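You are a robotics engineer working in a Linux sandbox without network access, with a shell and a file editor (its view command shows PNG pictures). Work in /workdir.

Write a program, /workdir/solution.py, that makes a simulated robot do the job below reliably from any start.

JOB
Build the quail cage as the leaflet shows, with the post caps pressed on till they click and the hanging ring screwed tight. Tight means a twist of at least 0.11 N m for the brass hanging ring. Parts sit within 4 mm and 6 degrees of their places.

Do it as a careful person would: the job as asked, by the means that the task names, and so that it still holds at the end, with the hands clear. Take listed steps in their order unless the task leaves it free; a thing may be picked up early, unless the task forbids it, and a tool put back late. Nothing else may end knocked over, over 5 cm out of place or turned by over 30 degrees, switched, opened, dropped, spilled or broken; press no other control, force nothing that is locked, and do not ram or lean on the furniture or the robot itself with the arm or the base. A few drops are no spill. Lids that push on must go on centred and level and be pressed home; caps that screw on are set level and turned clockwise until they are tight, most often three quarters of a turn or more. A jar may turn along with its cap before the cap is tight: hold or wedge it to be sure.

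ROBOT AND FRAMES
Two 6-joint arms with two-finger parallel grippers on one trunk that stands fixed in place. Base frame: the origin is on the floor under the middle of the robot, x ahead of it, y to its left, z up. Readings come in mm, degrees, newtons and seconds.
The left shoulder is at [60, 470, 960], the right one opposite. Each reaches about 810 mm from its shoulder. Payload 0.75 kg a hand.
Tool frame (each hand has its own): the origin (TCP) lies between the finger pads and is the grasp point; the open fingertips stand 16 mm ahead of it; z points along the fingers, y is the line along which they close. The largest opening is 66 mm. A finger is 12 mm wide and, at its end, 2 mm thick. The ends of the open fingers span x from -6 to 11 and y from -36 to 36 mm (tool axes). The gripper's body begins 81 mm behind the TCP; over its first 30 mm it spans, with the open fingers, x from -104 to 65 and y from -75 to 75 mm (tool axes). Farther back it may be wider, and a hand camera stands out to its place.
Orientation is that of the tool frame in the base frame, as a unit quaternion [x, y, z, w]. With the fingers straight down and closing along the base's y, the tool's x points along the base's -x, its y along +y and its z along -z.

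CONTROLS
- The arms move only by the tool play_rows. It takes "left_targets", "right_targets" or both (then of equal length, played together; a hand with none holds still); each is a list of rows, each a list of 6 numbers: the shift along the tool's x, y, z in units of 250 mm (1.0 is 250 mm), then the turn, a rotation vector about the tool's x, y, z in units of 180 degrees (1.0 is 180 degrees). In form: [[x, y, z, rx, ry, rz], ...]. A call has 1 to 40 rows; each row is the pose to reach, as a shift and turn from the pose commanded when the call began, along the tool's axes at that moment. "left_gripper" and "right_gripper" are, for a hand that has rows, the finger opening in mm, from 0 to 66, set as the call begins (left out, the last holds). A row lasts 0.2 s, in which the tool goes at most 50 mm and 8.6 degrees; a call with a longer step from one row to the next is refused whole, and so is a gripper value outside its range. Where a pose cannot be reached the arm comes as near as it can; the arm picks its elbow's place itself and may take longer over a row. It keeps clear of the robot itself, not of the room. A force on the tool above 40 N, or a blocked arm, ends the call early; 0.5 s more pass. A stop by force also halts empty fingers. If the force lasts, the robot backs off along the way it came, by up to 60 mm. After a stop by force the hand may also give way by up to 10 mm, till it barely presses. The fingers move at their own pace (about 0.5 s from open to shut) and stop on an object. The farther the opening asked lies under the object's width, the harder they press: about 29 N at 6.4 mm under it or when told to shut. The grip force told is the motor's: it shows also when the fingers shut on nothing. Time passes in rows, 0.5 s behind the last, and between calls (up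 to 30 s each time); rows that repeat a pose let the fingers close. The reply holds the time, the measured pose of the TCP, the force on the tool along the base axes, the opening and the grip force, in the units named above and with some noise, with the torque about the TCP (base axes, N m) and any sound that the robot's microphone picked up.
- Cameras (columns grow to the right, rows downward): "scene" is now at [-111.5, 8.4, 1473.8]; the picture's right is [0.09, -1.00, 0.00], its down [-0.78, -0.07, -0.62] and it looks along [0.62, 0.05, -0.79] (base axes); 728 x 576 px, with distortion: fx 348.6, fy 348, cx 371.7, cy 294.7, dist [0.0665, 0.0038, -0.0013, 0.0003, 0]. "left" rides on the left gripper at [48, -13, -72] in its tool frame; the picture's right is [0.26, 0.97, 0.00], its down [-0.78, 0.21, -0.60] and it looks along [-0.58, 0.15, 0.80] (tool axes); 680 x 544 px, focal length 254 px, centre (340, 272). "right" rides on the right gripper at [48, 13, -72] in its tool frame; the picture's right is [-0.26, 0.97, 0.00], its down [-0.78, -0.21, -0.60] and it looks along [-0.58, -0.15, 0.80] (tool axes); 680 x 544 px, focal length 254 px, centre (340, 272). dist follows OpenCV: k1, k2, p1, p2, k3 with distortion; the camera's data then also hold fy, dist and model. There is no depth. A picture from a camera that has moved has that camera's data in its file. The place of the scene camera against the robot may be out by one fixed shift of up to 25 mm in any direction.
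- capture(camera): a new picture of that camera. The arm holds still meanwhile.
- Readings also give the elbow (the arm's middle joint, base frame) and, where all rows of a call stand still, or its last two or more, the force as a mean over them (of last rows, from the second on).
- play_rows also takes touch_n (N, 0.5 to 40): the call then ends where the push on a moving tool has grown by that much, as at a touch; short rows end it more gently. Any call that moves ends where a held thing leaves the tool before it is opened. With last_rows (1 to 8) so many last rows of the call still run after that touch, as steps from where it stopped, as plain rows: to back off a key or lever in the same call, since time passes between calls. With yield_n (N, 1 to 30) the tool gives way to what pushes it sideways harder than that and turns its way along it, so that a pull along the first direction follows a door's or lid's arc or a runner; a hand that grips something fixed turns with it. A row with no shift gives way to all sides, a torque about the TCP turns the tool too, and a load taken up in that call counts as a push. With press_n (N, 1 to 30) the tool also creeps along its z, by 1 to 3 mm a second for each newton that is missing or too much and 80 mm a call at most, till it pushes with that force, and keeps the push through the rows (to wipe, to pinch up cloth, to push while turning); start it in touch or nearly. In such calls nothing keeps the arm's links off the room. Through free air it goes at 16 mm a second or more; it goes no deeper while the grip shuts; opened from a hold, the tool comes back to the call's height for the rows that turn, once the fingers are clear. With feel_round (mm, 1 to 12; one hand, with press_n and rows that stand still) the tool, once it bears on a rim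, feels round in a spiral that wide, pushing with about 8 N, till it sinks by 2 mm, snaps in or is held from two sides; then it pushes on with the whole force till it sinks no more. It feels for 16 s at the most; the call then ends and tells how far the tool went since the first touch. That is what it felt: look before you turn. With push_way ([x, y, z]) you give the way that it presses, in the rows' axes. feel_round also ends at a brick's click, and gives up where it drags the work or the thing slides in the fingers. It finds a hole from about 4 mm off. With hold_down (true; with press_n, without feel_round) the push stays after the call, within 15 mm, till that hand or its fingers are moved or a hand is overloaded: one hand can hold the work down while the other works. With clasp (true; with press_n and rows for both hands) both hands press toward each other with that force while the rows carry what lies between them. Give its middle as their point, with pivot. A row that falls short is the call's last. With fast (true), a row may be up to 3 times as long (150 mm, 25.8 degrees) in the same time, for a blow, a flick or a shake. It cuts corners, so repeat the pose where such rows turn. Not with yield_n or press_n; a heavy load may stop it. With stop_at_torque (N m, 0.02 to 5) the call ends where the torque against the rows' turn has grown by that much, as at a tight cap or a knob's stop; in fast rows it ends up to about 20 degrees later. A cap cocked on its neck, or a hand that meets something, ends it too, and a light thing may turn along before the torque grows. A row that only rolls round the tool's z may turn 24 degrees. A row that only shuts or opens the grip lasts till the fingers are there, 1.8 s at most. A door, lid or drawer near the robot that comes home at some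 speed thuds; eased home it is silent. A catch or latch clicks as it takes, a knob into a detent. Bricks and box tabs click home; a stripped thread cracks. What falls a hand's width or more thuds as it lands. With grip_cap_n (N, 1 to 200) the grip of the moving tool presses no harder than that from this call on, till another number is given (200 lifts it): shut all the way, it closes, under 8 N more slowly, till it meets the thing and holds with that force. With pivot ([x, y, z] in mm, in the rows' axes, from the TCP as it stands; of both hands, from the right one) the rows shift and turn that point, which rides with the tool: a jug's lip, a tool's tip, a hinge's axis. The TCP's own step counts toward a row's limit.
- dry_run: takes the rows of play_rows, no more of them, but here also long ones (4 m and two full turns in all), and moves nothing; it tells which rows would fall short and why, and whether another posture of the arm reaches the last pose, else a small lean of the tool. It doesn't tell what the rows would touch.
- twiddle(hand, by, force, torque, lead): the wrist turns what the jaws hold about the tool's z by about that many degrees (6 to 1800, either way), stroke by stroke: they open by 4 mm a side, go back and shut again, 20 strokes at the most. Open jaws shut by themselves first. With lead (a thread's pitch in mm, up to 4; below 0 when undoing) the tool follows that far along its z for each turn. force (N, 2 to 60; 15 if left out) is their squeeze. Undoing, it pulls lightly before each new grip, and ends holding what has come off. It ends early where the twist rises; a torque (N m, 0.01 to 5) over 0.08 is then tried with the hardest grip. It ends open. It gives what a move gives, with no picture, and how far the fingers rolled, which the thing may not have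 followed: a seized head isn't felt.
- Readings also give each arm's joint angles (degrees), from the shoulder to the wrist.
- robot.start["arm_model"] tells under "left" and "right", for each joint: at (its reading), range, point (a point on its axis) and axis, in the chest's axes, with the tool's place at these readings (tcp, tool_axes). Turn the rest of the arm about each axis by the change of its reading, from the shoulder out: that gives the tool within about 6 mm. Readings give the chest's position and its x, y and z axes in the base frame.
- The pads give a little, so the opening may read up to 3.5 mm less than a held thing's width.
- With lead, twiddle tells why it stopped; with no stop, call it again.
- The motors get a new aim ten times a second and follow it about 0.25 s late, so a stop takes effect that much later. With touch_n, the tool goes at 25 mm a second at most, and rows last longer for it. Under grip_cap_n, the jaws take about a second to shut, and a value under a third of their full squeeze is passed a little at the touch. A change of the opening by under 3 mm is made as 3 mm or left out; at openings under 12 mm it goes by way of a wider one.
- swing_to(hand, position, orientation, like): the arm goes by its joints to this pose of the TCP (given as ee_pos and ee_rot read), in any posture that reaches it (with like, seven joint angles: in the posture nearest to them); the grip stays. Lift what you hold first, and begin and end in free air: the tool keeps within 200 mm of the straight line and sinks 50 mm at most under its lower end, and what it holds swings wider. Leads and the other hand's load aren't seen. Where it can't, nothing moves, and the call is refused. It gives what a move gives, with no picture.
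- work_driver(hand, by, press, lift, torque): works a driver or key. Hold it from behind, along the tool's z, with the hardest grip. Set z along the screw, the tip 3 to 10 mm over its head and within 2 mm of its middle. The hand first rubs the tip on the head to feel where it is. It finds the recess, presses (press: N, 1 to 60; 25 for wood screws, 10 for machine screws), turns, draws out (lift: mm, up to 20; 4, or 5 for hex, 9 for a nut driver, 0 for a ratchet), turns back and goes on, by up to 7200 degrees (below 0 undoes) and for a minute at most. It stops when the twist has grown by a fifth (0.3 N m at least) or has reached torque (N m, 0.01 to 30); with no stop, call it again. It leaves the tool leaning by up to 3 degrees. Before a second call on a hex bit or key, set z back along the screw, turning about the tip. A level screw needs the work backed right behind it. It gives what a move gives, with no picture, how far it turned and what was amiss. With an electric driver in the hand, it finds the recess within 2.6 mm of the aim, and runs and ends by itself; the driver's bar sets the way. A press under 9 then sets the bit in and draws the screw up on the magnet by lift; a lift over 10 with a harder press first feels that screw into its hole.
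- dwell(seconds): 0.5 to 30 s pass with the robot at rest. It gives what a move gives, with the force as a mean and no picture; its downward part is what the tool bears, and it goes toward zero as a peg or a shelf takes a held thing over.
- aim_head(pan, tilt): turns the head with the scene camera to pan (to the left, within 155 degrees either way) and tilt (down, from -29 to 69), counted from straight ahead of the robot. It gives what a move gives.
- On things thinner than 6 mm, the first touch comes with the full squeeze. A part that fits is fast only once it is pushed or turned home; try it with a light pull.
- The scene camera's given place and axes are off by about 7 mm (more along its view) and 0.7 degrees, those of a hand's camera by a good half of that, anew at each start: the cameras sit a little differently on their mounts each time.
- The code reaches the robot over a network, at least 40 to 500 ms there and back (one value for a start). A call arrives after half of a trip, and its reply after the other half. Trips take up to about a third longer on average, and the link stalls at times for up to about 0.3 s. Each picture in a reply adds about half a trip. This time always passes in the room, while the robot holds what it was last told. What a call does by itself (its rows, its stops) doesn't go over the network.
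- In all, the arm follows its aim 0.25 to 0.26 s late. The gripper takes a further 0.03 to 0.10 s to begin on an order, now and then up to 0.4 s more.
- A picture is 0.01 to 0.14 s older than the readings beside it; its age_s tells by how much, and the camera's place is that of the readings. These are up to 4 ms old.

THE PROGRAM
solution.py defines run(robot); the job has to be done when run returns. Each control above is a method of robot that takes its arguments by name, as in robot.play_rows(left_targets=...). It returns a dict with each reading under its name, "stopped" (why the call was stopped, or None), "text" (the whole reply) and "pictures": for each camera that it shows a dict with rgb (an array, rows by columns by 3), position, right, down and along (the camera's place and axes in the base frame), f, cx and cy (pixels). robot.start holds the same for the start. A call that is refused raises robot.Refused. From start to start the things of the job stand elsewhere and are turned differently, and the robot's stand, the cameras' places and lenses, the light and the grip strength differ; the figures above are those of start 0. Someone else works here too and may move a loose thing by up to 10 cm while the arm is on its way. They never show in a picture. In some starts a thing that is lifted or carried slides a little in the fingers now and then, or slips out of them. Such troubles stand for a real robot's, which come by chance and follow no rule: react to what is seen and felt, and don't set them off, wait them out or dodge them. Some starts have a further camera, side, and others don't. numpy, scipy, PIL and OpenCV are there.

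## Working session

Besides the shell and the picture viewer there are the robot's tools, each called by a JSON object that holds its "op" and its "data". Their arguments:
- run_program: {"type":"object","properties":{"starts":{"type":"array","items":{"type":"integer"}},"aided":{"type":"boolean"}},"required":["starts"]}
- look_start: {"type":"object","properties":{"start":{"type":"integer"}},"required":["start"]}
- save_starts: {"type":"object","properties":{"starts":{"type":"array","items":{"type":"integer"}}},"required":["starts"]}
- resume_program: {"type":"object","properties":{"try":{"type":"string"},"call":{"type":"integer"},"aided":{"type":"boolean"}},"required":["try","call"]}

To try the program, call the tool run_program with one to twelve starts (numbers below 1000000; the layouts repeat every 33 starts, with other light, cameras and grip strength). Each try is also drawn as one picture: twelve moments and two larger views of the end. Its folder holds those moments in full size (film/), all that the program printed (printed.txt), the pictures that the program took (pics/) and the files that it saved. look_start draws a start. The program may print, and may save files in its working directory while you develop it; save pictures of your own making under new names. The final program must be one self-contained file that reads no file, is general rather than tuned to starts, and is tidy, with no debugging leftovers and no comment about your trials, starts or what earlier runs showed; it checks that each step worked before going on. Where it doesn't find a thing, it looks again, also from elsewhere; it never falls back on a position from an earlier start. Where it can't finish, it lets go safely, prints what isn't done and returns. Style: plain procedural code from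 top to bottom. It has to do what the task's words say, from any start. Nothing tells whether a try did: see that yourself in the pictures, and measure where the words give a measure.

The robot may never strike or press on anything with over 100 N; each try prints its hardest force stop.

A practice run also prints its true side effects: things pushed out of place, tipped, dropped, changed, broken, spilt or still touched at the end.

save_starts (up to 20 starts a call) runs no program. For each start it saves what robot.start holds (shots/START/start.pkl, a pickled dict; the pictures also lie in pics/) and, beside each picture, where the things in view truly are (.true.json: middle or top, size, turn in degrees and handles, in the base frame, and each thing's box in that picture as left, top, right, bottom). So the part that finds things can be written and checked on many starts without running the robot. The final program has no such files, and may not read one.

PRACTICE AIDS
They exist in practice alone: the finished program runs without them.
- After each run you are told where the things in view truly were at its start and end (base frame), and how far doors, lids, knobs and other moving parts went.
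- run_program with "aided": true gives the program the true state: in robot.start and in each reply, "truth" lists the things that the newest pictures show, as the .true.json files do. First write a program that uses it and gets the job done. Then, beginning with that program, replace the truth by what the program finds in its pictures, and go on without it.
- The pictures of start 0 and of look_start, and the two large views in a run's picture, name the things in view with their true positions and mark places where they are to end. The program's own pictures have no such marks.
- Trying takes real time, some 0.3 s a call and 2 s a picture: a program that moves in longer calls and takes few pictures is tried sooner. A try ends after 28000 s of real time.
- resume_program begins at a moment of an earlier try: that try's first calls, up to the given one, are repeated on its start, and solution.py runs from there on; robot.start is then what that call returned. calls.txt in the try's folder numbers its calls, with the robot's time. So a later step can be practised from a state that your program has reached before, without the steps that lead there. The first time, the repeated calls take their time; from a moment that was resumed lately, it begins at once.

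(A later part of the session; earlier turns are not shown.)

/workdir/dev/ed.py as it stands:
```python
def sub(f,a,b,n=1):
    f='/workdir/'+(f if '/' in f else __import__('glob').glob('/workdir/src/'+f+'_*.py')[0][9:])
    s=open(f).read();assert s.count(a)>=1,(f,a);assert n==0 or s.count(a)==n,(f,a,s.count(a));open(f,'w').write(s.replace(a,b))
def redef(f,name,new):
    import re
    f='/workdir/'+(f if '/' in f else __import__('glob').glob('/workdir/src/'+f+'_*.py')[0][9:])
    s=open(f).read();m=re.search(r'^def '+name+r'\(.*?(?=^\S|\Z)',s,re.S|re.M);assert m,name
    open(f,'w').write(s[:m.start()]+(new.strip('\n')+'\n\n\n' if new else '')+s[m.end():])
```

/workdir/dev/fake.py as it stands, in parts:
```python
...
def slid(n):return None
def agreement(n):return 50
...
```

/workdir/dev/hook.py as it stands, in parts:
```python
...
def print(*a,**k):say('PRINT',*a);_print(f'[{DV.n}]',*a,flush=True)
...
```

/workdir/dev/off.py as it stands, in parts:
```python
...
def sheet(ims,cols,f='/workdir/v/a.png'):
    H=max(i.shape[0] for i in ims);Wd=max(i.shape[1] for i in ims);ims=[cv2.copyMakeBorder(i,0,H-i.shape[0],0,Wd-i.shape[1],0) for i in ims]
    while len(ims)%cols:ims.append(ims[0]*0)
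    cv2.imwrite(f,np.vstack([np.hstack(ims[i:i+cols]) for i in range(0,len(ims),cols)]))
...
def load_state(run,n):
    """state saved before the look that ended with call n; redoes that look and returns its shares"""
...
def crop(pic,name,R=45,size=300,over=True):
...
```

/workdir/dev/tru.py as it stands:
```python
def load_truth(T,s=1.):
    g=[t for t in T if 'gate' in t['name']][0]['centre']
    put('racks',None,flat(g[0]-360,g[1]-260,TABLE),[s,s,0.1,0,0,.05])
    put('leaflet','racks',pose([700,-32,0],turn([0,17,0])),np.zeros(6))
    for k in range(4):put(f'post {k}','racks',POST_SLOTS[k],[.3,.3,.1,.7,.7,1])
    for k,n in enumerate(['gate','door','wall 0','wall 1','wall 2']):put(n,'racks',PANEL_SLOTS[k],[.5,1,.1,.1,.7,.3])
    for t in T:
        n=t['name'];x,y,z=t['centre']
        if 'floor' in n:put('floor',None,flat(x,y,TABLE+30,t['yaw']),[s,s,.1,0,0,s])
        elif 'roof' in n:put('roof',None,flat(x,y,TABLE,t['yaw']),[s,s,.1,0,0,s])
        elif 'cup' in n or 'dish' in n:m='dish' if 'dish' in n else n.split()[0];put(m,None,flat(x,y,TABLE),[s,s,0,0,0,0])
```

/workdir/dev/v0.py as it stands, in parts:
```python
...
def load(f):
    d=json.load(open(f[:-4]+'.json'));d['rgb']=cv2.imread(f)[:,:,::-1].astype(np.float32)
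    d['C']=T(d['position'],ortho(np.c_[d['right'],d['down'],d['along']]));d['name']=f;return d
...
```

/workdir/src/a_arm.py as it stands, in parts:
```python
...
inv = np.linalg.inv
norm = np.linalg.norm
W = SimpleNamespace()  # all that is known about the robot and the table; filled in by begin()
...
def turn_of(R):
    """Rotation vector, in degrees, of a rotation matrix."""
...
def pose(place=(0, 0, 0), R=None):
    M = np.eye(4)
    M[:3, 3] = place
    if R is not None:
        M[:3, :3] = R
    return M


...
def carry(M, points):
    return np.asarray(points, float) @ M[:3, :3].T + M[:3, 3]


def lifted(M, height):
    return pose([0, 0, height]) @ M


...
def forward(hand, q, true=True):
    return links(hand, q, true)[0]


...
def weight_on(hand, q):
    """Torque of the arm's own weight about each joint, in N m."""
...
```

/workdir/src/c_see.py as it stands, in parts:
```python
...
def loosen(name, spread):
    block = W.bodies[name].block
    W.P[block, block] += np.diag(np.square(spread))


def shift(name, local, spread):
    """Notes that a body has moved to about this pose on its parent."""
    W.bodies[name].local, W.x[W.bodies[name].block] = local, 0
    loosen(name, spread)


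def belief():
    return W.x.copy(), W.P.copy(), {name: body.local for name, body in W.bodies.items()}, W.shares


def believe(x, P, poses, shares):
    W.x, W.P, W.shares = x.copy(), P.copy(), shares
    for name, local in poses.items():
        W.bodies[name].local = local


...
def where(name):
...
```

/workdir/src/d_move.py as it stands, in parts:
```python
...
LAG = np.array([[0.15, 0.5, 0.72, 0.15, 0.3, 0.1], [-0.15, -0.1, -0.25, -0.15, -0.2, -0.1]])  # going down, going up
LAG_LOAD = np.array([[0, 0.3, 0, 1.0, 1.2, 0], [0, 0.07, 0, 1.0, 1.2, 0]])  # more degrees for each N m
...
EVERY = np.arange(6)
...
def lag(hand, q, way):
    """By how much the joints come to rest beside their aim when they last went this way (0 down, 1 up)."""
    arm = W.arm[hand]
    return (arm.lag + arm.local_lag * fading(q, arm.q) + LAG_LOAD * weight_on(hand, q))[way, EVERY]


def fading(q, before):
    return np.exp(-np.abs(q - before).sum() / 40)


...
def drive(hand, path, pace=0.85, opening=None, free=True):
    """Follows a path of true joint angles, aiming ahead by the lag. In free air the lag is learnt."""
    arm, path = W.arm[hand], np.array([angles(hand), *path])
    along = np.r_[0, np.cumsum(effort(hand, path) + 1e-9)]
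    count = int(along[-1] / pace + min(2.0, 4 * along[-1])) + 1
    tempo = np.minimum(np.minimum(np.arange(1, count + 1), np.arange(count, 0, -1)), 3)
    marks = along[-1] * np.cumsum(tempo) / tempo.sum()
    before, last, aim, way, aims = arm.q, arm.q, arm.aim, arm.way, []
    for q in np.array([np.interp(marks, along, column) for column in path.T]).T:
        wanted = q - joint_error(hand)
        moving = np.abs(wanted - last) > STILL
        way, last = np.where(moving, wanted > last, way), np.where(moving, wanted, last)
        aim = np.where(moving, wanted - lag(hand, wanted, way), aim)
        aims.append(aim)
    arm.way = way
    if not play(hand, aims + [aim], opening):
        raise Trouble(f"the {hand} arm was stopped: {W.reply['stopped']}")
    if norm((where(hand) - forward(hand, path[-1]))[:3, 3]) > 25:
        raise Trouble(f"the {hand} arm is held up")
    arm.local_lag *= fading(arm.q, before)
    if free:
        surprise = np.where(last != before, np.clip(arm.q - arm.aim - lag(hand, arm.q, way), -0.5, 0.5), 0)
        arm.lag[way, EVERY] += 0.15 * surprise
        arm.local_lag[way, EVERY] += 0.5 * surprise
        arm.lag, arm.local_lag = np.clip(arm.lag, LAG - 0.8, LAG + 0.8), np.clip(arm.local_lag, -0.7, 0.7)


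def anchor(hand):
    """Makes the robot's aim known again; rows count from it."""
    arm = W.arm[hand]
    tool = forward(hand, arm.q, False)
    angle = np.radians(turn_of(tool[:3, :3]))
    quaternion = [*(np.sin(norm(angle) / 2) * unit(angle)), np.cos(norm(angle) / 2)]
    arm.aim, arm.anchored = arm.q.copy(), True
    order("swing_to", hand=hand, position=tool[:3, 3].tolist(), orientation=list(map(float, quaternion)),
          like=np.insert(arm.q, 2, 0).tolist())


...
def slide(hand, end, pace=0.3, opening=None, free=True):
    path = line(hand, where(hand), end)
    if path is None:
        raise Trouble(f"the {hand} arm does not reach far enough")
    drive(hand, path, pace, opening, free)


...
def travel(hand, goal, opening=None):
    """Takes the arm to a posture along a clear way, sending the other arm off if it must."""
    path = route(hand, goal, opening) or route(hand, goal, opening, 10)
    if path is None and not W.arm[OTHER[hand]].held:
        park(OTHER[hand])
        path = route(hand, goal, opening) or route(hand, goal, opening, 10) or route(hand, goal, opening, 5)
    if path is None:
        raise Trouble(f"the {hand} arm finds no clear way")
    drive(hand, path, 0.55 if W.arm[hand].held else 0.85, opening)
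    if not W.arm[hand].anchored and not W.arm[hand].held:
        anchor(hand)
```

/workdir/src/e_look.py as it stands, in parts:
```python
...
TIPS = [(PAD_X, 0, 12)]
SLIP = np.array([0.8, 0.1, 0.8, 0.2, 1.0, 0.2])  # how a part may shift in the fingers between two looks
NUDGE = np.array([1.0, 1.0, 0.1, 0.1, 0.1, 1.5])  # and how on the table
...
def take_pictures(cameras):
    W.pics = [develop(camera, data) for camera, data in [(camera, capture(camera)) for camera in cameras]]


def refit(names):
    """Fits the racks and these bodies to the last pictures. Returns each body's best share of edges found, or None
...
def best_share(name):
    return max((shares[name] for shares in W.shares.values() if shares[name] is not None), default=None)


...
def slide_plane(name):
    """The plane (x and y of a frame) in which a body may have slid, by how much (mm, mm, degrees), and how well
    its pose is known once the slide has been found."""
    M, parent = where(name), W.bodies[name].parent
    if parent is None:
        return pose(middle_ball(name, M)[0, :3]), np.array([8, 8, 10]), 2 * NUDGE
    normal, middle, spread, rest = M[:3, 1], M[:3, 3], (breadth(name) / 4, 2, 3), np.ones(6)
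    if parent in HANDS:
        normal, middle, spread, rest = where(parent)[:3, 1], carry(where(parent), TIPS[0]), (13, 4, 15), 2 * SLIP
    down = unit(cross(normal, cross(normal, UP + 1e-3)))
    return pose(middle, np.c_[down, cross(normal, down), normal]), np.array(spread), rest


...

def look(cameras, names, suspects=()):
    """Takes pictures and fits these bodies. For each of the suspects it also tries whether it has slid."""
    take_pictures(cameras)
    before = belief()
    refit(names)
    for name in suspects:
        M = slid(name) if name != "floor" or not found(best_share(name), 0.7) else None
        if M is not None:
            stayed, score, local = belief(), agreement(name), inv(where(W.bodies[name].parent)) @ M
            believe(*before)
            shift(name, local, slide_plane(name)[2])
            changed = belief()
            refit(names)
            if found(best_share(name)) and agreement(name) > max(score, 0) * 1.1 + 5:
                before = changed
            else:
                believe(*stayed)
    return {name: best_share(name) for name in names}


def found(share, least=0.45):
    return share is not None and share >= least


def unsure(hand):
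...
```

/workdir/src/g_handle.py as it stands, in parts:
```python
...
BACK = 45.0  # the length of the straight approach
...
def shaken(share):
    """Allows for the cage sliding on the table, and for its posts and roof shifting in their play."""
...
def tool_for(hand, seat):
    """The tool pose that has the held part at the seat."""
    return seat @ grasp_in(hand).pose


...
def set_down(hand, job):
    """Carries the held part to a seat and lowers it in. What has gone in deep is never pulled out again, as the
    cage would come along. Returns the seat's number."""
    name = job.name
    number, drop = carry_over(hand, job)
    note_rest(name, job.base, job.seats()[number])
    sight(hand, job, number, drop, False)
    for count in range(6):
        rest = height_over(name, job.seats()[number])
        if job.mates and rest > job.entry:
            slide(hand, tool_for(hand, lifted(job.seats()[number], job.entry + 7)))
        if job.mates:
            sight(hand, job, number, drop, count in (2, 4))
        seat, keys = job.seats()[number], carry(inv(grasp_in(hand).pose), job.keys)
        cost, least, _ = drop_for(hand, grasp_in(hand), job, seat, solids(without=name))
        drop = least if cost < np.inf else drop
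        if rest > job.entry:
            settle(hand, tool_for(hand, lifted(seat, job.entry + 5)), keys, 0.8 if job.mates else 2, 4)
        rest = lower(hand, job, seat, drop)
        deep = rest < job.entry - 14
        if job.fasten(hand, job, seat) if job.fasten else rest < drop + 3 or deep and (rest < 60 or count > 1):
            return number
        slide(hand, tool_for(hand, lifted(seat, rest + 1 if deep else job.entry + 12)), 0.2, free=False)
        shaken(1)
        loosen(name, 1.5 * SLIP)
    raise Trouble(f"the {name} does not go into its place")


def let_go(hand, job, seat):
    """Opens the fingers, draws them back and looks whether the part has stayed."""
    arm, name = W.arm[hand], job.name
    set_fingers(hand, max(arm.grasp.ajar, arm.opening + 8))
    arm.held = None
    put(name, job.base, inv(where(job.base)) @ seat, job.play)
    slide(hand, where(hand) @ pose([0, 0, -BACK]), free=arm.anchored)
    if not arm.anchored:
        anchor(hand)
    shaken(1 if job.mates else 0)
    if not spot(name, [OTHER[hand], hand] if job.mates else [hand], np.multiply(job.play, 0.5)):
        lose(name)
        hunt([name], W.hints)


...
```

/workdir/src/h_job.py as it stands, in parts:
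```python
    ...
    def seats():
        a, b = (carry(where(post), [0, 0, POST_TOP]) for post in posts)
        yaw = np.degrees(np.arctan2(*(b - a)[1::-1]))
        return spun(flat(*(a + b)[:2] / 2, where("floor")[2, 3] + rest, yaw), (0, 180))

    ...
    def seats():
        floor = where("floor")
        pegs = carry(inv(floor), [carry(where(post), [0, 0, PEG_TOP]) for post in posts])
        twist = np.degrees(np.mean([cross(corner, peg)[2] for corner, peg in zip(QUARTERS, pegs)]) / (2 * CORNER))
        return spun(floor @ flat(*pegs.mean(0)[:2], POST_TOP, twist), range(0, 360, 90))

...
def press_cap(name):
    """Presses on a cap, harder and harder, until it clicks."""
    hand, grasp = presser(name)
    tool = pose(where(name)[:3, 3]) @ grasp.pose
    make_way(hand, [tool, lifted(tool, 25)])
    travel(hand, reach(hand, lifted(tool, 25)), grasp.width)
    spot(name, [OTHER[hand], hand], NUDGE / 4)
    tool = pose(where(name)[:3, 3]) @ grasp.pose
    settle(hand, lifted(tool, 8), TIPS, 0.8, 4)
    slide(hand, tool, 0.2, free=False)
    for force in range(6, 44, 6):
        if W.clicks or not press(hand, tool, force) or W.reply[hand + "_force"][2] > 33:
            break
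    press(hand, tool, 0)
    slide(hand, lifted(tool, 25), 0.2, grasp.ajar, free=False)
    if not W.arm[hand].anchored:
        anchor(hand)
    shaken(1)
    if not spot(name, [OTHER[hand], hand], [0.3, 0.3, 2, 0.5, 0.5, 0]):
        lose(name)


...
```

```bash
cd /workdir; cat > /tmp/a.py <<'E'
import pickle,glob
exec(open('src/a_arm.py').read());exec(open('src/d_move.py').read())
np.set_printoptions(precision=1,suppress=True,linewidth=200)
def dev(h,q,aim,way):
    r=q-(LAG+LAG_LOAD*weight_on(h,q))[way,EVERY];D=inv(forward(h,aim,False))@forward(h,r,False);E=forward(h,r,False)@inv(forward(h,aim,False))
    return D[:3,3],turn_of(D[:3,:3]),(forward(h,r,False)-forward(h,aim,False))[:3,3],turn_of(E[:3,:3])
L=pickle.load(open('runs/014_start0/log.pkl','rb'))
for n,h,b,q,aim,way,free,held,want,F,T in L:
    if h=='right' and n in(297,302,307,314,316,319,322,325,334,341,400):print(n,*dev(h,q,aim,way),'aim',aim)
for d in sorted(glob.glob('runs/01[14]_*')):
    L=pickle.load(open(d+'/log.pkl','rb'));c={'left':0,'right':0}
    for n,h,b,q,aim,way,free,held,want,F,T in L:
        e=dev(h,q,aim,way);bad=norm(e[1])>2.5 or norm(e[0])>14
        if free:
            c[h]=c[h]+1 if bad else 0
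            if c[h]==3:print(d[5:],n,h,*e[:2])
E
python3 /tmp/a.py | head -40; python3 dev/lg.py 014_start0 312 320 m | cut -c1-120
```

```text
297 [-0.7 -0.6 -1.7] [-0.   0.2 -0.1] [ 0.6 -0.   1.9] [-0.2 -0.   0.1] aim [ 47.7  43.1  52.   14.8  68.2 -47.8]
302 [-0.  -1.5 -0.9] [ 0.1 -0.  -0. ] [ 1.5 -0.3  0.9] [ 0.  -0.1 -0. ] aim [ 47.8  43.1  51.5  14.8  68.  -47.5]
307 [-0.5 -0.3 -1.1] [ 0.1 -0.2 -0.1] [0.2 0.1 1.2] [ 0.2 -0.1  0. ] aim [ 47.9  43.9  53.8  15.2  65.6 -48.1]
314 [-10.2  -2.2 -13.5] [ 1.  -1.8 -0.4] [ 2.2  5.  16.2] [ 1.9 -1.   0.1] aim [ 47.6  47.6  55.4  15.4  63.1 -48.8]
316 [ 3.9  1.  -1.3] [ 1.8 -2.6 -1. ] [-1.  -4.1 -0.4] [ 2.6 -2.   0.3] aim [ 46.5  38.8  56.5  16.   66.9 -48.8]
319 [ 1.9 -1.5  0.3] [-2.2 -1.3  1.2] [-1.2 -1.5 -1.4] [ 2.5 -1.3  0.5] aim [ 45.2  41.6  65.9 -38.2  48.1  64.6]
322 [ 1.4 -1.8  0.8] [-2.4 -1.7  1.7] [-0.5 -1.8 -1.6] [ 3.  -1.7  0.3] aim [ 44.5  45.2  62.4 -38.2  47.2  63.8]
325 [ 1.1  0.4 -0. ] [-2.3 -1.5  1.3] [-0.8  0.4 -0.7] [ 2.6 -1.5  0.5] aim [ 44.5  47.1  60.  -37.7  48.5  63.6]
334 [ 4.3 -4.7  1. ] [-2.1 -1.6  1.6] [-2.5 -4.8 -3.6] [ 2.7 -1.6  0.1] aim [ 81.9  31.2  82.5 -45.4  66.3  99.9]
341 [ 2.3 -3.9  4.3] [-1.5 -1.6  1.6] [ 1.6 -3.5 -4.9] [ 2.2 -1.6 -0.1] aim [ 82.9  31.9  88.7 -53.9  60.3 112.4]
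400 [ 1.2 -2.5  2.3] [-1.3 -1.8  2. ] [ 1.1 -2.5 -2.4] [ 2.3 -1.8 -0.2] aim [ 84.9  37.8  84.5 -59.1  67.5 115.6]
011_start19 709 left [ -1.9  -8.3 -17.4] [ 2.4  1.6 -1.3]
011_start2 393 right [-12.8  -2.5 -11.8] [ 0.7 -2.   0.1]
011_start2 441 right [-29.6  -5.2 -23.8] [ 1.5 -4.5  0.4]
011_start2 492 right [-16.7   2.1  -8. ] [ 0.3 -2.   0.8]
014_start0 322 right [ 1.4 -1.8  0.8] [-2.4 -1.7  1.7]
014_start0 496 right [ 0.9  3.2 -1.1] [ 0.5 -3.  -1.6]
014_start2 643 left [-5.9  2.1  4.9] [-1.3 -3.1  0.7]
312 r [426.3 10.8 866.6] err [0.8 4.4 9.6 1.1 -0.5 0.] F [10.3, 12.3, 15.8] c
313 r [426.3 10.8 864.1] err [1.1 4.9 12.3 1.5 -0.7 0.1] F [1.4, 2.2, 13.5] c
314 r [426.3 10.8 861.6] err [1.5 5.1 14.7 1.7 -0.7 -0.1] F [9.2, 10.1, 19.0] c
314 lowered to 1.3
315 fingers 35 35.3 0.1
316 r [428.2 -0.5 917.9] err [-1. -3.9 -0.5 2.6 -1.6 -0.2] F [12.8, 14.9, -1.5] 
318 lr f=65 dish=61 blue=69 yellow=81 p0=86 p2=89 | F[-3.6 2.7] post 2[-0.3 -0.8 -0.4]t0/0.3
318 misfit post 2 [0.2 0.9]
318 misfit post 2 [0.2 0.9]
318 misfit post 2 [0.2 0.9]
318 CK place_post
318 misfit post 3 [345.3 10.5]
318 misfit post 3 [345.3 10.5]
318 misfit post 3 [345.3 10.5]
318 plan post 3 ('right', 0.65, 'tilt', 40, 'w', 22, array([0., 0., 106.]), 'drop', 0)
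319 r [557.2 -88.8 899.7] err [-0.2 -2.9 -2.4 2.2 -1.2 0.5] F [1.3, 1.1, 4.3] 
320 l [318.6 80.3 922.1] err [0.9 0.9 1.6 0.1 0.2 0.2] F [-12.1, 8.6, -1.1] 
```

```bash
cd /workdir; cat dev/off.py; grep -E "fingers" runs/014_start0/log.txt | sed -n '18,24p'
```

```text
# offline helpers on top of the real core
import sys,glob,json,pickle,os,time
os.environ['OMP_NUM_THREADS']='1'
for f in sorted(glob.glob('/workdir/src/*.py')): exec(compile(open(f).read(),f,'exec'))
np.set_printoptions(precision=2,suppress=True,linewidth=200)
def loadpic(f):
    d=json.load(open(f[:-4]+'.json'));d['rgb']=cv2.imread(f)[:,:,::-1].copy();return d
def truth(st):
    T={}
    for f in sorted(glob.glob(f'/workdir/shots/{st}/pics/*.true.json')):
        for t in json.load(open(f))['things']:T[t['name'],tuple(t['centre'])]=t
    return list(T.values())
def overlay(pic,names=None,sc=1):
    im=cv2.resize(np.clip(pic.rgb,0,255).astype(np.uint8)[:,:,::-1],None,fx=sc,fy=sc,interpolation=cv2.INTER_CUBIC);C=where(pic.eye);w=solids();b=arm_balls_seen(pic.camera)
    for n in names or [n for n in W.bodies if known(n)]:
        v=visible_edges(pic,C,n,where(n),w,b)
        if not len(v.u):continue
        o,c=edge_offsets(pic,v,1.)
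        for p,ok in zip(v.u,(c>0)&(abs(o)<1)):cv2.circle(im,tuple(int(a) for a in np.rint((p+.5)*sc-.5)),1 if sc>1 else 0,(0,255,0) if ok else (255,0,255),-1)
    cs=cv2.findContours(cv2.resize(pic.hidden.astype(np.uint8),None,fx=sc,fy=sc),cv2.RETR_LIST,cv2.CHAIN_APPROX_NONE)[0];cv2.drawContours(im,cs,-1,(0,255,255),1)
    return im
def sheet(ims,cols,f='/workdir/v/a.png'):
    H=max(i.shape[0] for i in ims);Wd=max(i.shape[1] for i in ims);ims=[cv2.copyMakeBorder(i,0,H-i.shape[0],0,Wd-i.shape[1],0) for i in ims]
    while len(ims)%cols:ims.append(ims[0]*0)
    cv2.imwrite(f,np.vstack([np.hstack(ims[i:i+cols]) for i in range(0,len(ims),cols)]))
def rectify(pic,C,o,ax,ay,xr,yr,sc=6,grid=10):
    xs=np.arange(xr[0],xr[1],1/sc);ys=np.arange(yr[1],yr[0],-1/sc);X,Y=np.meshgrid(xs,ys)
    u=project(pic,C,np.array(o)+X[...,None]*np.array(ax)+Y[...,None]*np.array(ay)).astype(np.float32)
    im=np.clip(cv2.remap(pic.rgb,u,None,cv2.INTER_CUBIC)*1.25,0,255).astype(np.uint8)[:,:,::-1].copy();g=im.copy()
    for x in range(-(-xr[0]//grid)*grid,xr[1],grid):k=int(round((x-xr[0])*sc));cv2.line(g,(k,0),(k,9999),(0,255,0),1);cv2.putText(im,str(x),(k+1,10),0,.35,(0,255,255));cv2.putText(g,str(x),(k+1,10),0,.35,(0,255,255))
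    for y in range(-(-yr[0]//grid)*grid,yr[1],grid):k=int(round((yr[1]-y)*sc));cv2.line(g,(0,k),(9999,k),(0,255,0),1);cv2.putText(im,str(y),(0,k-1),0,.35,(0,255,255));cv2.putText(g,str(y),(0,k-1),0,.35,(0,255,255))
    return cv2.addWeighted(im,.7,g,.3,0)
def from_truth(st):
    begin(SimpleNamespace(start=pickle.load(open(f'/workdir/shots/{st}/start.pkl','rb'))));T=truth(st);load_truth(T,.3);return T
def feed(f,opening=66):
    h=f.split('_')[-1][:-4];d=loadpic(f);q=backward(h,camera_pose(d)@inv(W.arm[h].mount));note_joints(h,q);W.arm[h].opening=opening
    o=OTHER[h];W.arm[o].q=np.array([-30,-30,100,0,90,0.])
    return develop(h,d)
exec(open('/workdir/dev/tru.py').read())
def rundir(run):return glob.glob(f'/workdir/runs/{run}')[0] if glob.glob(f'/workdir/runs/{run}') else glob.glob(f'/workdir/runs/{run}*')[0]
def picfiles(d):
    caps=[int(l.split()[0]) for l in open(d+'/calls.txt') if 'capture' in l];fs=[f for f in sorted(glob.glob(d+'/pics/*.png')) if '/000_' not in f]
    return dict(zip(caps[::-1],fs[::-1]))
def serve(d,n,cams):
    F=picfiles(d);P={c:loadpic(F[n-len(cams)+1+i]) for i,c in enumerate(cams)}
    W.robot=SimpleNamespace(capture=lambda camera:dict(pictures=P))
def load_ck(run,n=None):
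    d=rundir(run);n=n or max(int(f.split('_')[-1][:-4]) for f in glob.glob(d+'/ck_*.pkl'))
    vars(W).update(pickle.load(open(f'{d}/ck_{n}.pkl','rb'))[1]);W.shapes=make_shapes();W.grasps=make_grasps();W.pics=[]
def load_state(run,n):
    """state saved before the look that ended with call n; redoes that look and returns its shares"""
    d=rundir(run);n,st,cams,names,suspects=pickle.load(open(f'{d}/st_{n}.pkl','rb'));vars(W).update(st);W.shapes=make_shapes();W.grasps=make_grasps()
    serve(d,n,cams);return look(cams,names,suspects)
def looks(run):return sorted(int(f.split('_')[-1][:-4]) for f in glob.glob(rundir(run)+'/st_*.pkl'))
def crop(pic,name,R=45,size=300,over=True):
    C=where(pic.eye);m=middle_ball(name,where(name))[0,:3];u0=project(pic,C,m);r=pic.f*R/max((m-C[:3,3])@C[:3,2],30);sc=size/2/r
    im=cv2.warpAffine(np.clip(pic.rgb,0,255).astype(np.uint8)[:,:,::-1].copy(),np.array([[sc,0,size/2-sc*u0[0]],[0,sc,size/2-sc*u0[1]]]),(size,size),flags=cv2.INTER_CUBIC)
    v=visible_edges(pic,C,name,where(name),solids(),arm_balls_seen(pic.camera))
    if len(v.u) and over:
        o,c=edge_offsets(pic,v,1.)
        for u,ok in zip(v.u,(c>0)&(abs(o)<1)):cv2.circle(im,tuple(((u-u0)*sc+size/2).astype(int).tolist()),1,(0,255,0) if ok else (255,0,255),-1)
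    return im
[204 347s]   fingers 55.0 54.5 0.0
[223 383s]   fingers 0 21.1 29.2
[245 411s]   fingers 35 35.1 0.0
[259 440s]   fingers 0 21.2 29.2
[279 466s]   fingers 35 35.1 0.0
[290 485s]   fingers 0 21.2 28.9
[315 517s]   fingers 35 35.3 0.1
```

```bash
cd /workdir; cat > /tmp/b.py <<'E'
exec(open('/workdir/dev/off.py').read())
ims=[]
for n in (332,336,339,391,402):
    r=load_state('014_start0',n);L=inv(where('right'))@where('post 3')
    print(n,{c:s.get('post 3') for c,s in W.shares.items()},'open',W.arm['right'].opening,'in tool: axis',L[:3,2],'top',carry(L,[0,0,140]),'x',L[:3,0],'agree %.0f'%agreement('post 3'))
    ims.append(crop(W.pics[-1],'post 3',75,400))
    if n>335:
        loosen('post 3',[3,1.5,3,2,3,3]);refit(['post 3']);refit(['post 3']);L=inv(where('right'))@where('post 3')
        print('   ',{c:s.get('post 3') for c,s in W.shares.items()},'axis',L[:3,2],'top',carry(L,[0,0,140]),'x',L[:3,0],'agree %.0f'%agreement('post 3'),'tilt %.1f'%np.degrees(np.arccos(where('post 3')[2,2])))
    ims.append(crop(W.pics[-1],'post 3',75,400))
sheet(ims[:8],4)
E
python3 /tmp/b.py
```

```text
332 {'right': np.float64(0.23157894736842105)} open 21.2 in tool: axis [-0.65  0.   -0.76] top [-27.02   0.   -26.15] x [-0.76 -0.    0.65] agree -32
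336 {'left': np.float64(0.6804123711340206), 'right': np.float64(0.7115384615384616)} open 21.2 in tool: axis [-0.66  0.05 -0.75] top [-43.07   3.97 -44.17] x [-0.75 -0.01  0.66] agree 40
    {'left': np.float64(0.6804123711340206), 'right': np.float64(0.6981132075471698)} axis [-0.66  0.05 -0.75] top [-42.2    3.96 -43.48] x [-0.75 -0.01  0.66] agree 42 tilt 1.4
339 {'left': np.float64(0.8020833333333334), 'right': np.float64(0.4727272727272727)} open 22.0 in tool: axis [-0.7   0.05 -0.71] top [-45.     3.51 -38.32] x [-0.71 -0.01  0.7 ] agree 41
    {'left': np.float64(0.8191489361702128), 'right': np.float64(0.6545454545454545)} axis [-0.7   0.05 -0.71] top [-44.98   3.63 -38.32] x [-0.71 -0.01  0.7 ] agree 53 tilt 2.3
391 {'left': np.float64(0.7731958762886598), 'right': 0.44} open 21.1 in tool: axis [-0.79  0.03 -0.61] top [-44.24   1.29 -27.14] x [-0.61 -0.    0.79] agree 17
    {'left': np.float64(0.7684210526315789), 'right': np.float64(0.6875)} axis [-0.78  0.01 -0.62] top [-44.49   0.26 -28.35] x [-0.62  0.    0.78] agree 54 tilt 2.9
402 {'left': np.float64(0.7731958762886598), 'right': 0.44} open 21.1 in tool: axis [-0.8   0.03 -0.6 ] top [-44.66   1.48 -26.88] x [-0.6 -0.   0.8] agree 19
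    {'left': np.float64(0.7916666666666666), 'right': np.float64(0.609375)} axis [-0.79  0.   -0.62] top [-43.88   0.11 -27.62] x [-0.62  0.    0.79] agree 51 tilt 3.3
```

View /workdir/v/a.png

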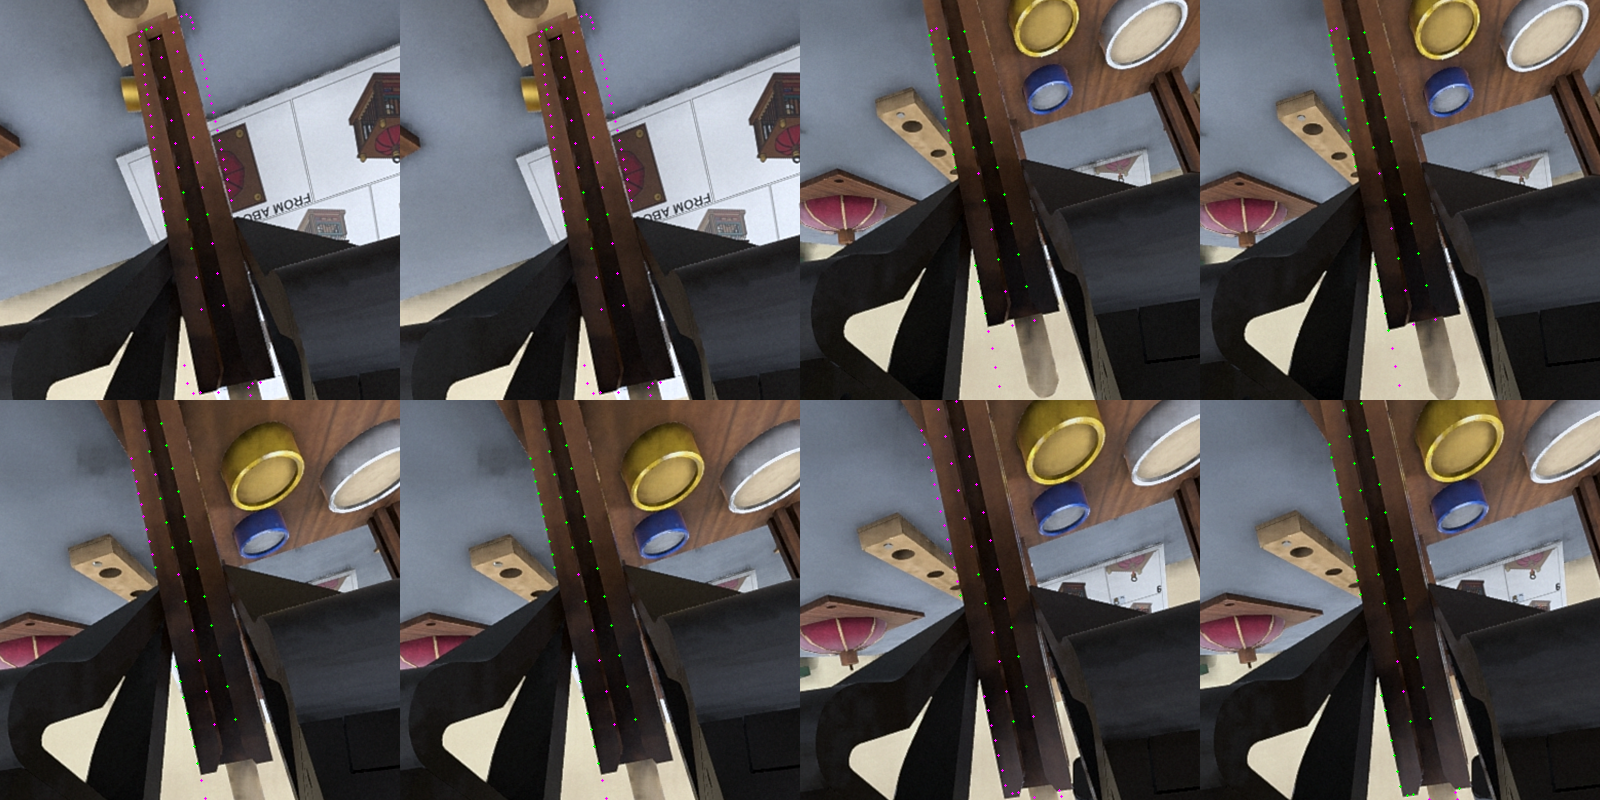

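```bash
cd /workdir; python3 - <<'E'
exec(open('dev/ed.py').read())
sub('e','SLIP = np.array([0.8, 0.1, 0.8, 0.2, 1.0, 0.2])','SLIP = np.array([0.8, 0.15, 0.8, 0.4, 1.0, 0.3])')
sub('e','''(13, 4, 15), 2 * SLIP
''','''(13, 4, 15), 2 * SLIP + 1
''')
redef('e','look','''
def look(cameras, names, suspects=()):
    """Takes pictures and fits these bodies. For each of the suspects it also tries whether it has been jolted or
    has slid."""
    take_pictures(cameras)
    before = belief()
    refit(names)
    for name in suspects:
        for guess in (where, slid):
            poor = any(share[name] is not None and share[name] < 0.6 for share in W.shares.values())
            wanted = not found(best_share(name), 0.7) if name == "floor" else poor or guess is slid
            M = guess(name) if wanted else None
            if M is not None:
                stayed, score, local = belief(), agreement(name), inv(where(W.bodies[name].parent)) @ M
                believe(*before)
                shift(name, local, slide_plane(name)[2])
                changed = belief()
                refit(names)
                if found(best_share(name)) and agreement(name) > max(score, 0) * 1.1 + 5:
                    before = changed
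                else:
                    believe(*stayed)
    return {name: best_share(name) for name in names}
''')
sub('d','''    arm.local_lag *= fading(arm.q, before)
    if free:
''','''    arm.local_lag *= fading(arm.q, before)
    expected, reached = forward(hand, arm.aim + lag(hand, arm.q, way), False), forward(hand, arm.q, False)
    if free and norm(turn_of(reached[:3, :3] @ expected[:3, :3].T)) > 2:
        arm.anchored = False
    if free and arm.anchored:
''')
sub('d','''    if not W.arm[hand].anchored and not W.arm[hand].held:
        anchor(hand)''','''    if not W.arm[hand].anchored:
        anchor(hand)''')
sub('g','''    slide(hand, where(hand) @ pose([0, 0, -BACK]), free=arm.anchored)
    if not arm.anchored:
        anchor(hand)
''','''    slide(hand, where(hand) @ pose([0, 0, -BACK]), free=False)
    anchor(hand)
''')
sub('g','''        if job.mates and rest > job.entry:
            slide(hand, tool_for(hand, lifted(job.seats()[number], job.entry + 7)))
''','''        if job.mates and rest > job.entry:
            if not W.arm[hand].anchored or count:
                anchor(hand)
            slide(hand, tool_for(hand, lifted(job.seats()[number], job.entry + 7)))
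''')
sub('g','loosen(name, 1.5 * SLIP)','loosen(name, SLIP + 0.5)')
sub('h','''    if not W.arm[hand].anchored:
        anchor(hand)
    shaken(1)''','''    anchor(hand)
    shaken(1)''')
E
cat > /tmp/b.py <<'E'
exec(open('/workdir/dev/off.py').read())
for n in (332,336,339,391,402):
    r=load_state('014_start0',n);L=inv(where('right'))@where('post 3')
    print(n,{c:round(s.get('post 3'),2) for c,s in W.shares.items()},'axis',L[:3,2],'top',carry(L,[0,0,140]),'agree %.0f'%agreement('post 3'))
E
python3 /tmp/b.py; python3 dev/lg.py 014_start2 85 200 | cut -c1-170 | grep -v misfit | head -70
```

```text
332 {'right': np.float64(0.77)} axis [-0.66  0.06 -0.75] top [-27.18   2.67 -25.65] agree 36
336 {'left': np.float64(0.79), 'right': np.float64(0.67)} axis [-0.65  0.06 -0.76] top [-26.91   2.7  -25.82] agree 61
339 {'left': np.float64(0.83), 'right': np.float64(0.67)} axis [-0.7   0.05 -0.71] top [-44.74   3.75 -38.58] agree 53
391 {'left': np.float64(0.78), 'right': np.float64(0.58)} axis [-0.78  0.01 -0.62] top [-44.16   0.09 -27.34] agree 50
402 {'left': np.float64(0.8), 'right': np.float64(0.66)} axis [-0.79  0.   -0.62] top [-44.24   0.14 -28.04] agree 51
89 try slid floor [6.9 0. -0. -0. 0. 0.3]
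89 l f=44 cap0=100 | F[-8.4 1.3] cap 0[ 2.5 -0.2 0.3]t86/86.2
91 l cap0=100 | F[-8.5 1.3] cap 0[ 2.6 -0.2 0.3]t86/86.2
95 fingers 0 30.4 32.8
97 try slid floor [3.8 2.9 0. -0. 0. 1.9]
97 l f=0 cap0=78 | F[-8.5 1.3] cap 0[0.9 0.7 1.8]t88/86.0
100 l cap0=100 | F[-8.5 1.3] cap 0[ 0.7 -2.4 -1.7]t88/86.2
103 lowered to -1.3
106 l cap0=98 cap 0:[-0.3 0.1 0. -0. 0. -3.4] | F[-8.5 1.3] cap 0[ 5.2 -9. 0.1]t87/86.2
106 CK clear_away cap 2 right
106 CK draw_floor
108 l f=79 f:[2.1 -0.3 -0. 0. 0.1 -0.1] | F[-6.4 0.9]
111 fingers 0 28.5 32.7
112 MOVED cage floor [562.0, 16.0, 748.0] 94.0 [526.0, 15.0, 748.0] 109.0
113 try slid floor [9.8 -6.3 -0. 0. 0. 17.]
113 l f=87 f:[5. 0.2 0.1 0.1 0.1 19.2] | F[-6.7 -0.1]
116 l f=84 f:[3.5 -1. 0. 0. -0. -0.] | F[-6.2 1. ]
118 l f=81 | F[-5.3 -0.1]
121 MOVED cage floor [529.0, 13.0, 748.0] 109.0 [530.0, 11.0, 748.0] 116.0
121 fingers 0 28.1 28.0
122 MOVED cage floor [530.0, 11.0, 748.0] 116.0 [509.0, 10.0, 748.0] 117.0
123 l f=84 f:[1. -1.1 0. 0. 0. 17.4] | F[-7.3 -0.7]
126 l f=84 f:[2.8 1.9 0. 0.1 0.2 0.2] | F[-6.6 1.2]
128 l f=86 | F[-6. 0.7]
131 MOVED cage floor [510.0, 10.0, 748.0] 116.0 [511.0, 8.0, 748.0] 123.0
131 fingers 0 28.5 26.6
132 MOVED cage floor [511.0, 8.0, 748.0] 123.0 [503.0, 11.0, 748.0] 125.0
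133 try slid floor [10. 0.3 -0. 0. 0. 15.3]
133 l f=96 f:[5.5 1.7 0.1 0. 0.2 20.6] | F[-6.2 0.6]
136 l f=87 | F[-5.5 -0.2]
138 l f=89 | F[-5.8 -0.5]
141 MOVED cage floor [502.0, 11.0, 748.0] 125.0 [504.0, 9.0, 748.0] 132.0
141 fingers 0 28.1 32.8
142 MOVED cage floor [504.0, 9.0, 748.0] 132.0 [497.0, 12.0, 748.0] 130.0
143 try slid floor [13. 1.5 -0. 0. 0. 12.8]
143 l f=89 f:[5.4 2.9 0.1 -0.1 0.1 20.9] | F[-5.7 -0.3]
146 l f=90 | F[-5.1 -0.1]
148 l f=87 | F[-5.2 -0.3]
151 MOVED cage floor [496.0, 12.0, 748.0] 130.0 [500.0, 9.0, 748.0] 140.0
151 fingers 0 26.9 29.2
152 MOVED cage floor [500.0, 9.0, 748.0] 140.0 [476.0, 12.0, 748.0] 141.0
153 try slid floor [6.3 -0.8 0. 0. 0. 19.8]
153 l f=89 f:[5.2 0. 0. -0. 0.1 20.1] | F[-5.3 -0.3]
156 l f=86 | F[-2.5 -0.8]
158 l f=89 f:[-2. 0.8 -0.3 0.2 0.1 0.1] | F[-4.6 0. ]
161 fingers 0 29.2 33.2
162 MOVED cage floor [473.0, 16.0, 748.0] 135.0 [463.0, 21.0, 748.0] 136.0
163 l f=68 f:[-2.2 8.1 0.1 0. 0. -19.9] | F[-4.7 -1.9]
166 l f=83 f:[-0.4 1.7 -0.1 0.1 0. 0.9] | F[-5.1 -0.1]
168 l f=85 | F[-5.5 -0.7]
172 fingers 0 28.5 27.4
173 MOVED cage floor [463.0, 21.0, 748.0] 142.0 [442.0, 19.0, 748.0] 163.0
174 l f=78 f:[1.4 0.2 -0. 0. 0. 14.] | F[-7.1 -3.1]
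177 l f=87 | F[-6.6 -1.3]
177 PRINT Trying again: the floor does not come to the building place
181 l f=72 | F[-6.7 -1.6]
185 fingers 0 27.7 32.7
186 MOVED cage floor [440.0, 19.0, 748.0] 163.0 [415.0, 17.0, 748.0] 171.0
187 l f=76 | F[-5.5 -1.9]
188 MOVED cage floor [415.0, 17.0, 748.0] 172.0 [389.0, 9.0, 748.0] -179.0
189 l f=77 | F[-5.5 -1.9]
190 MOVED cage floor [389.0, 9.0, 748.0] -179.0 [350.0, 43.0, 748.0] -180.0
191 l f=88 | F[-4.8 -1.3]
192 MOVED cage floor [350.0, 43.0, 748.0] -180.0 [337.0, 55.0, 748.0] -180.0
193 l f=87 f:[-1. 1.7 0.2 0. 0. -0.1] | F[-4. -0.5]
196 l f=69 | F[-5.2 -1.4]
196 CK place dish
```

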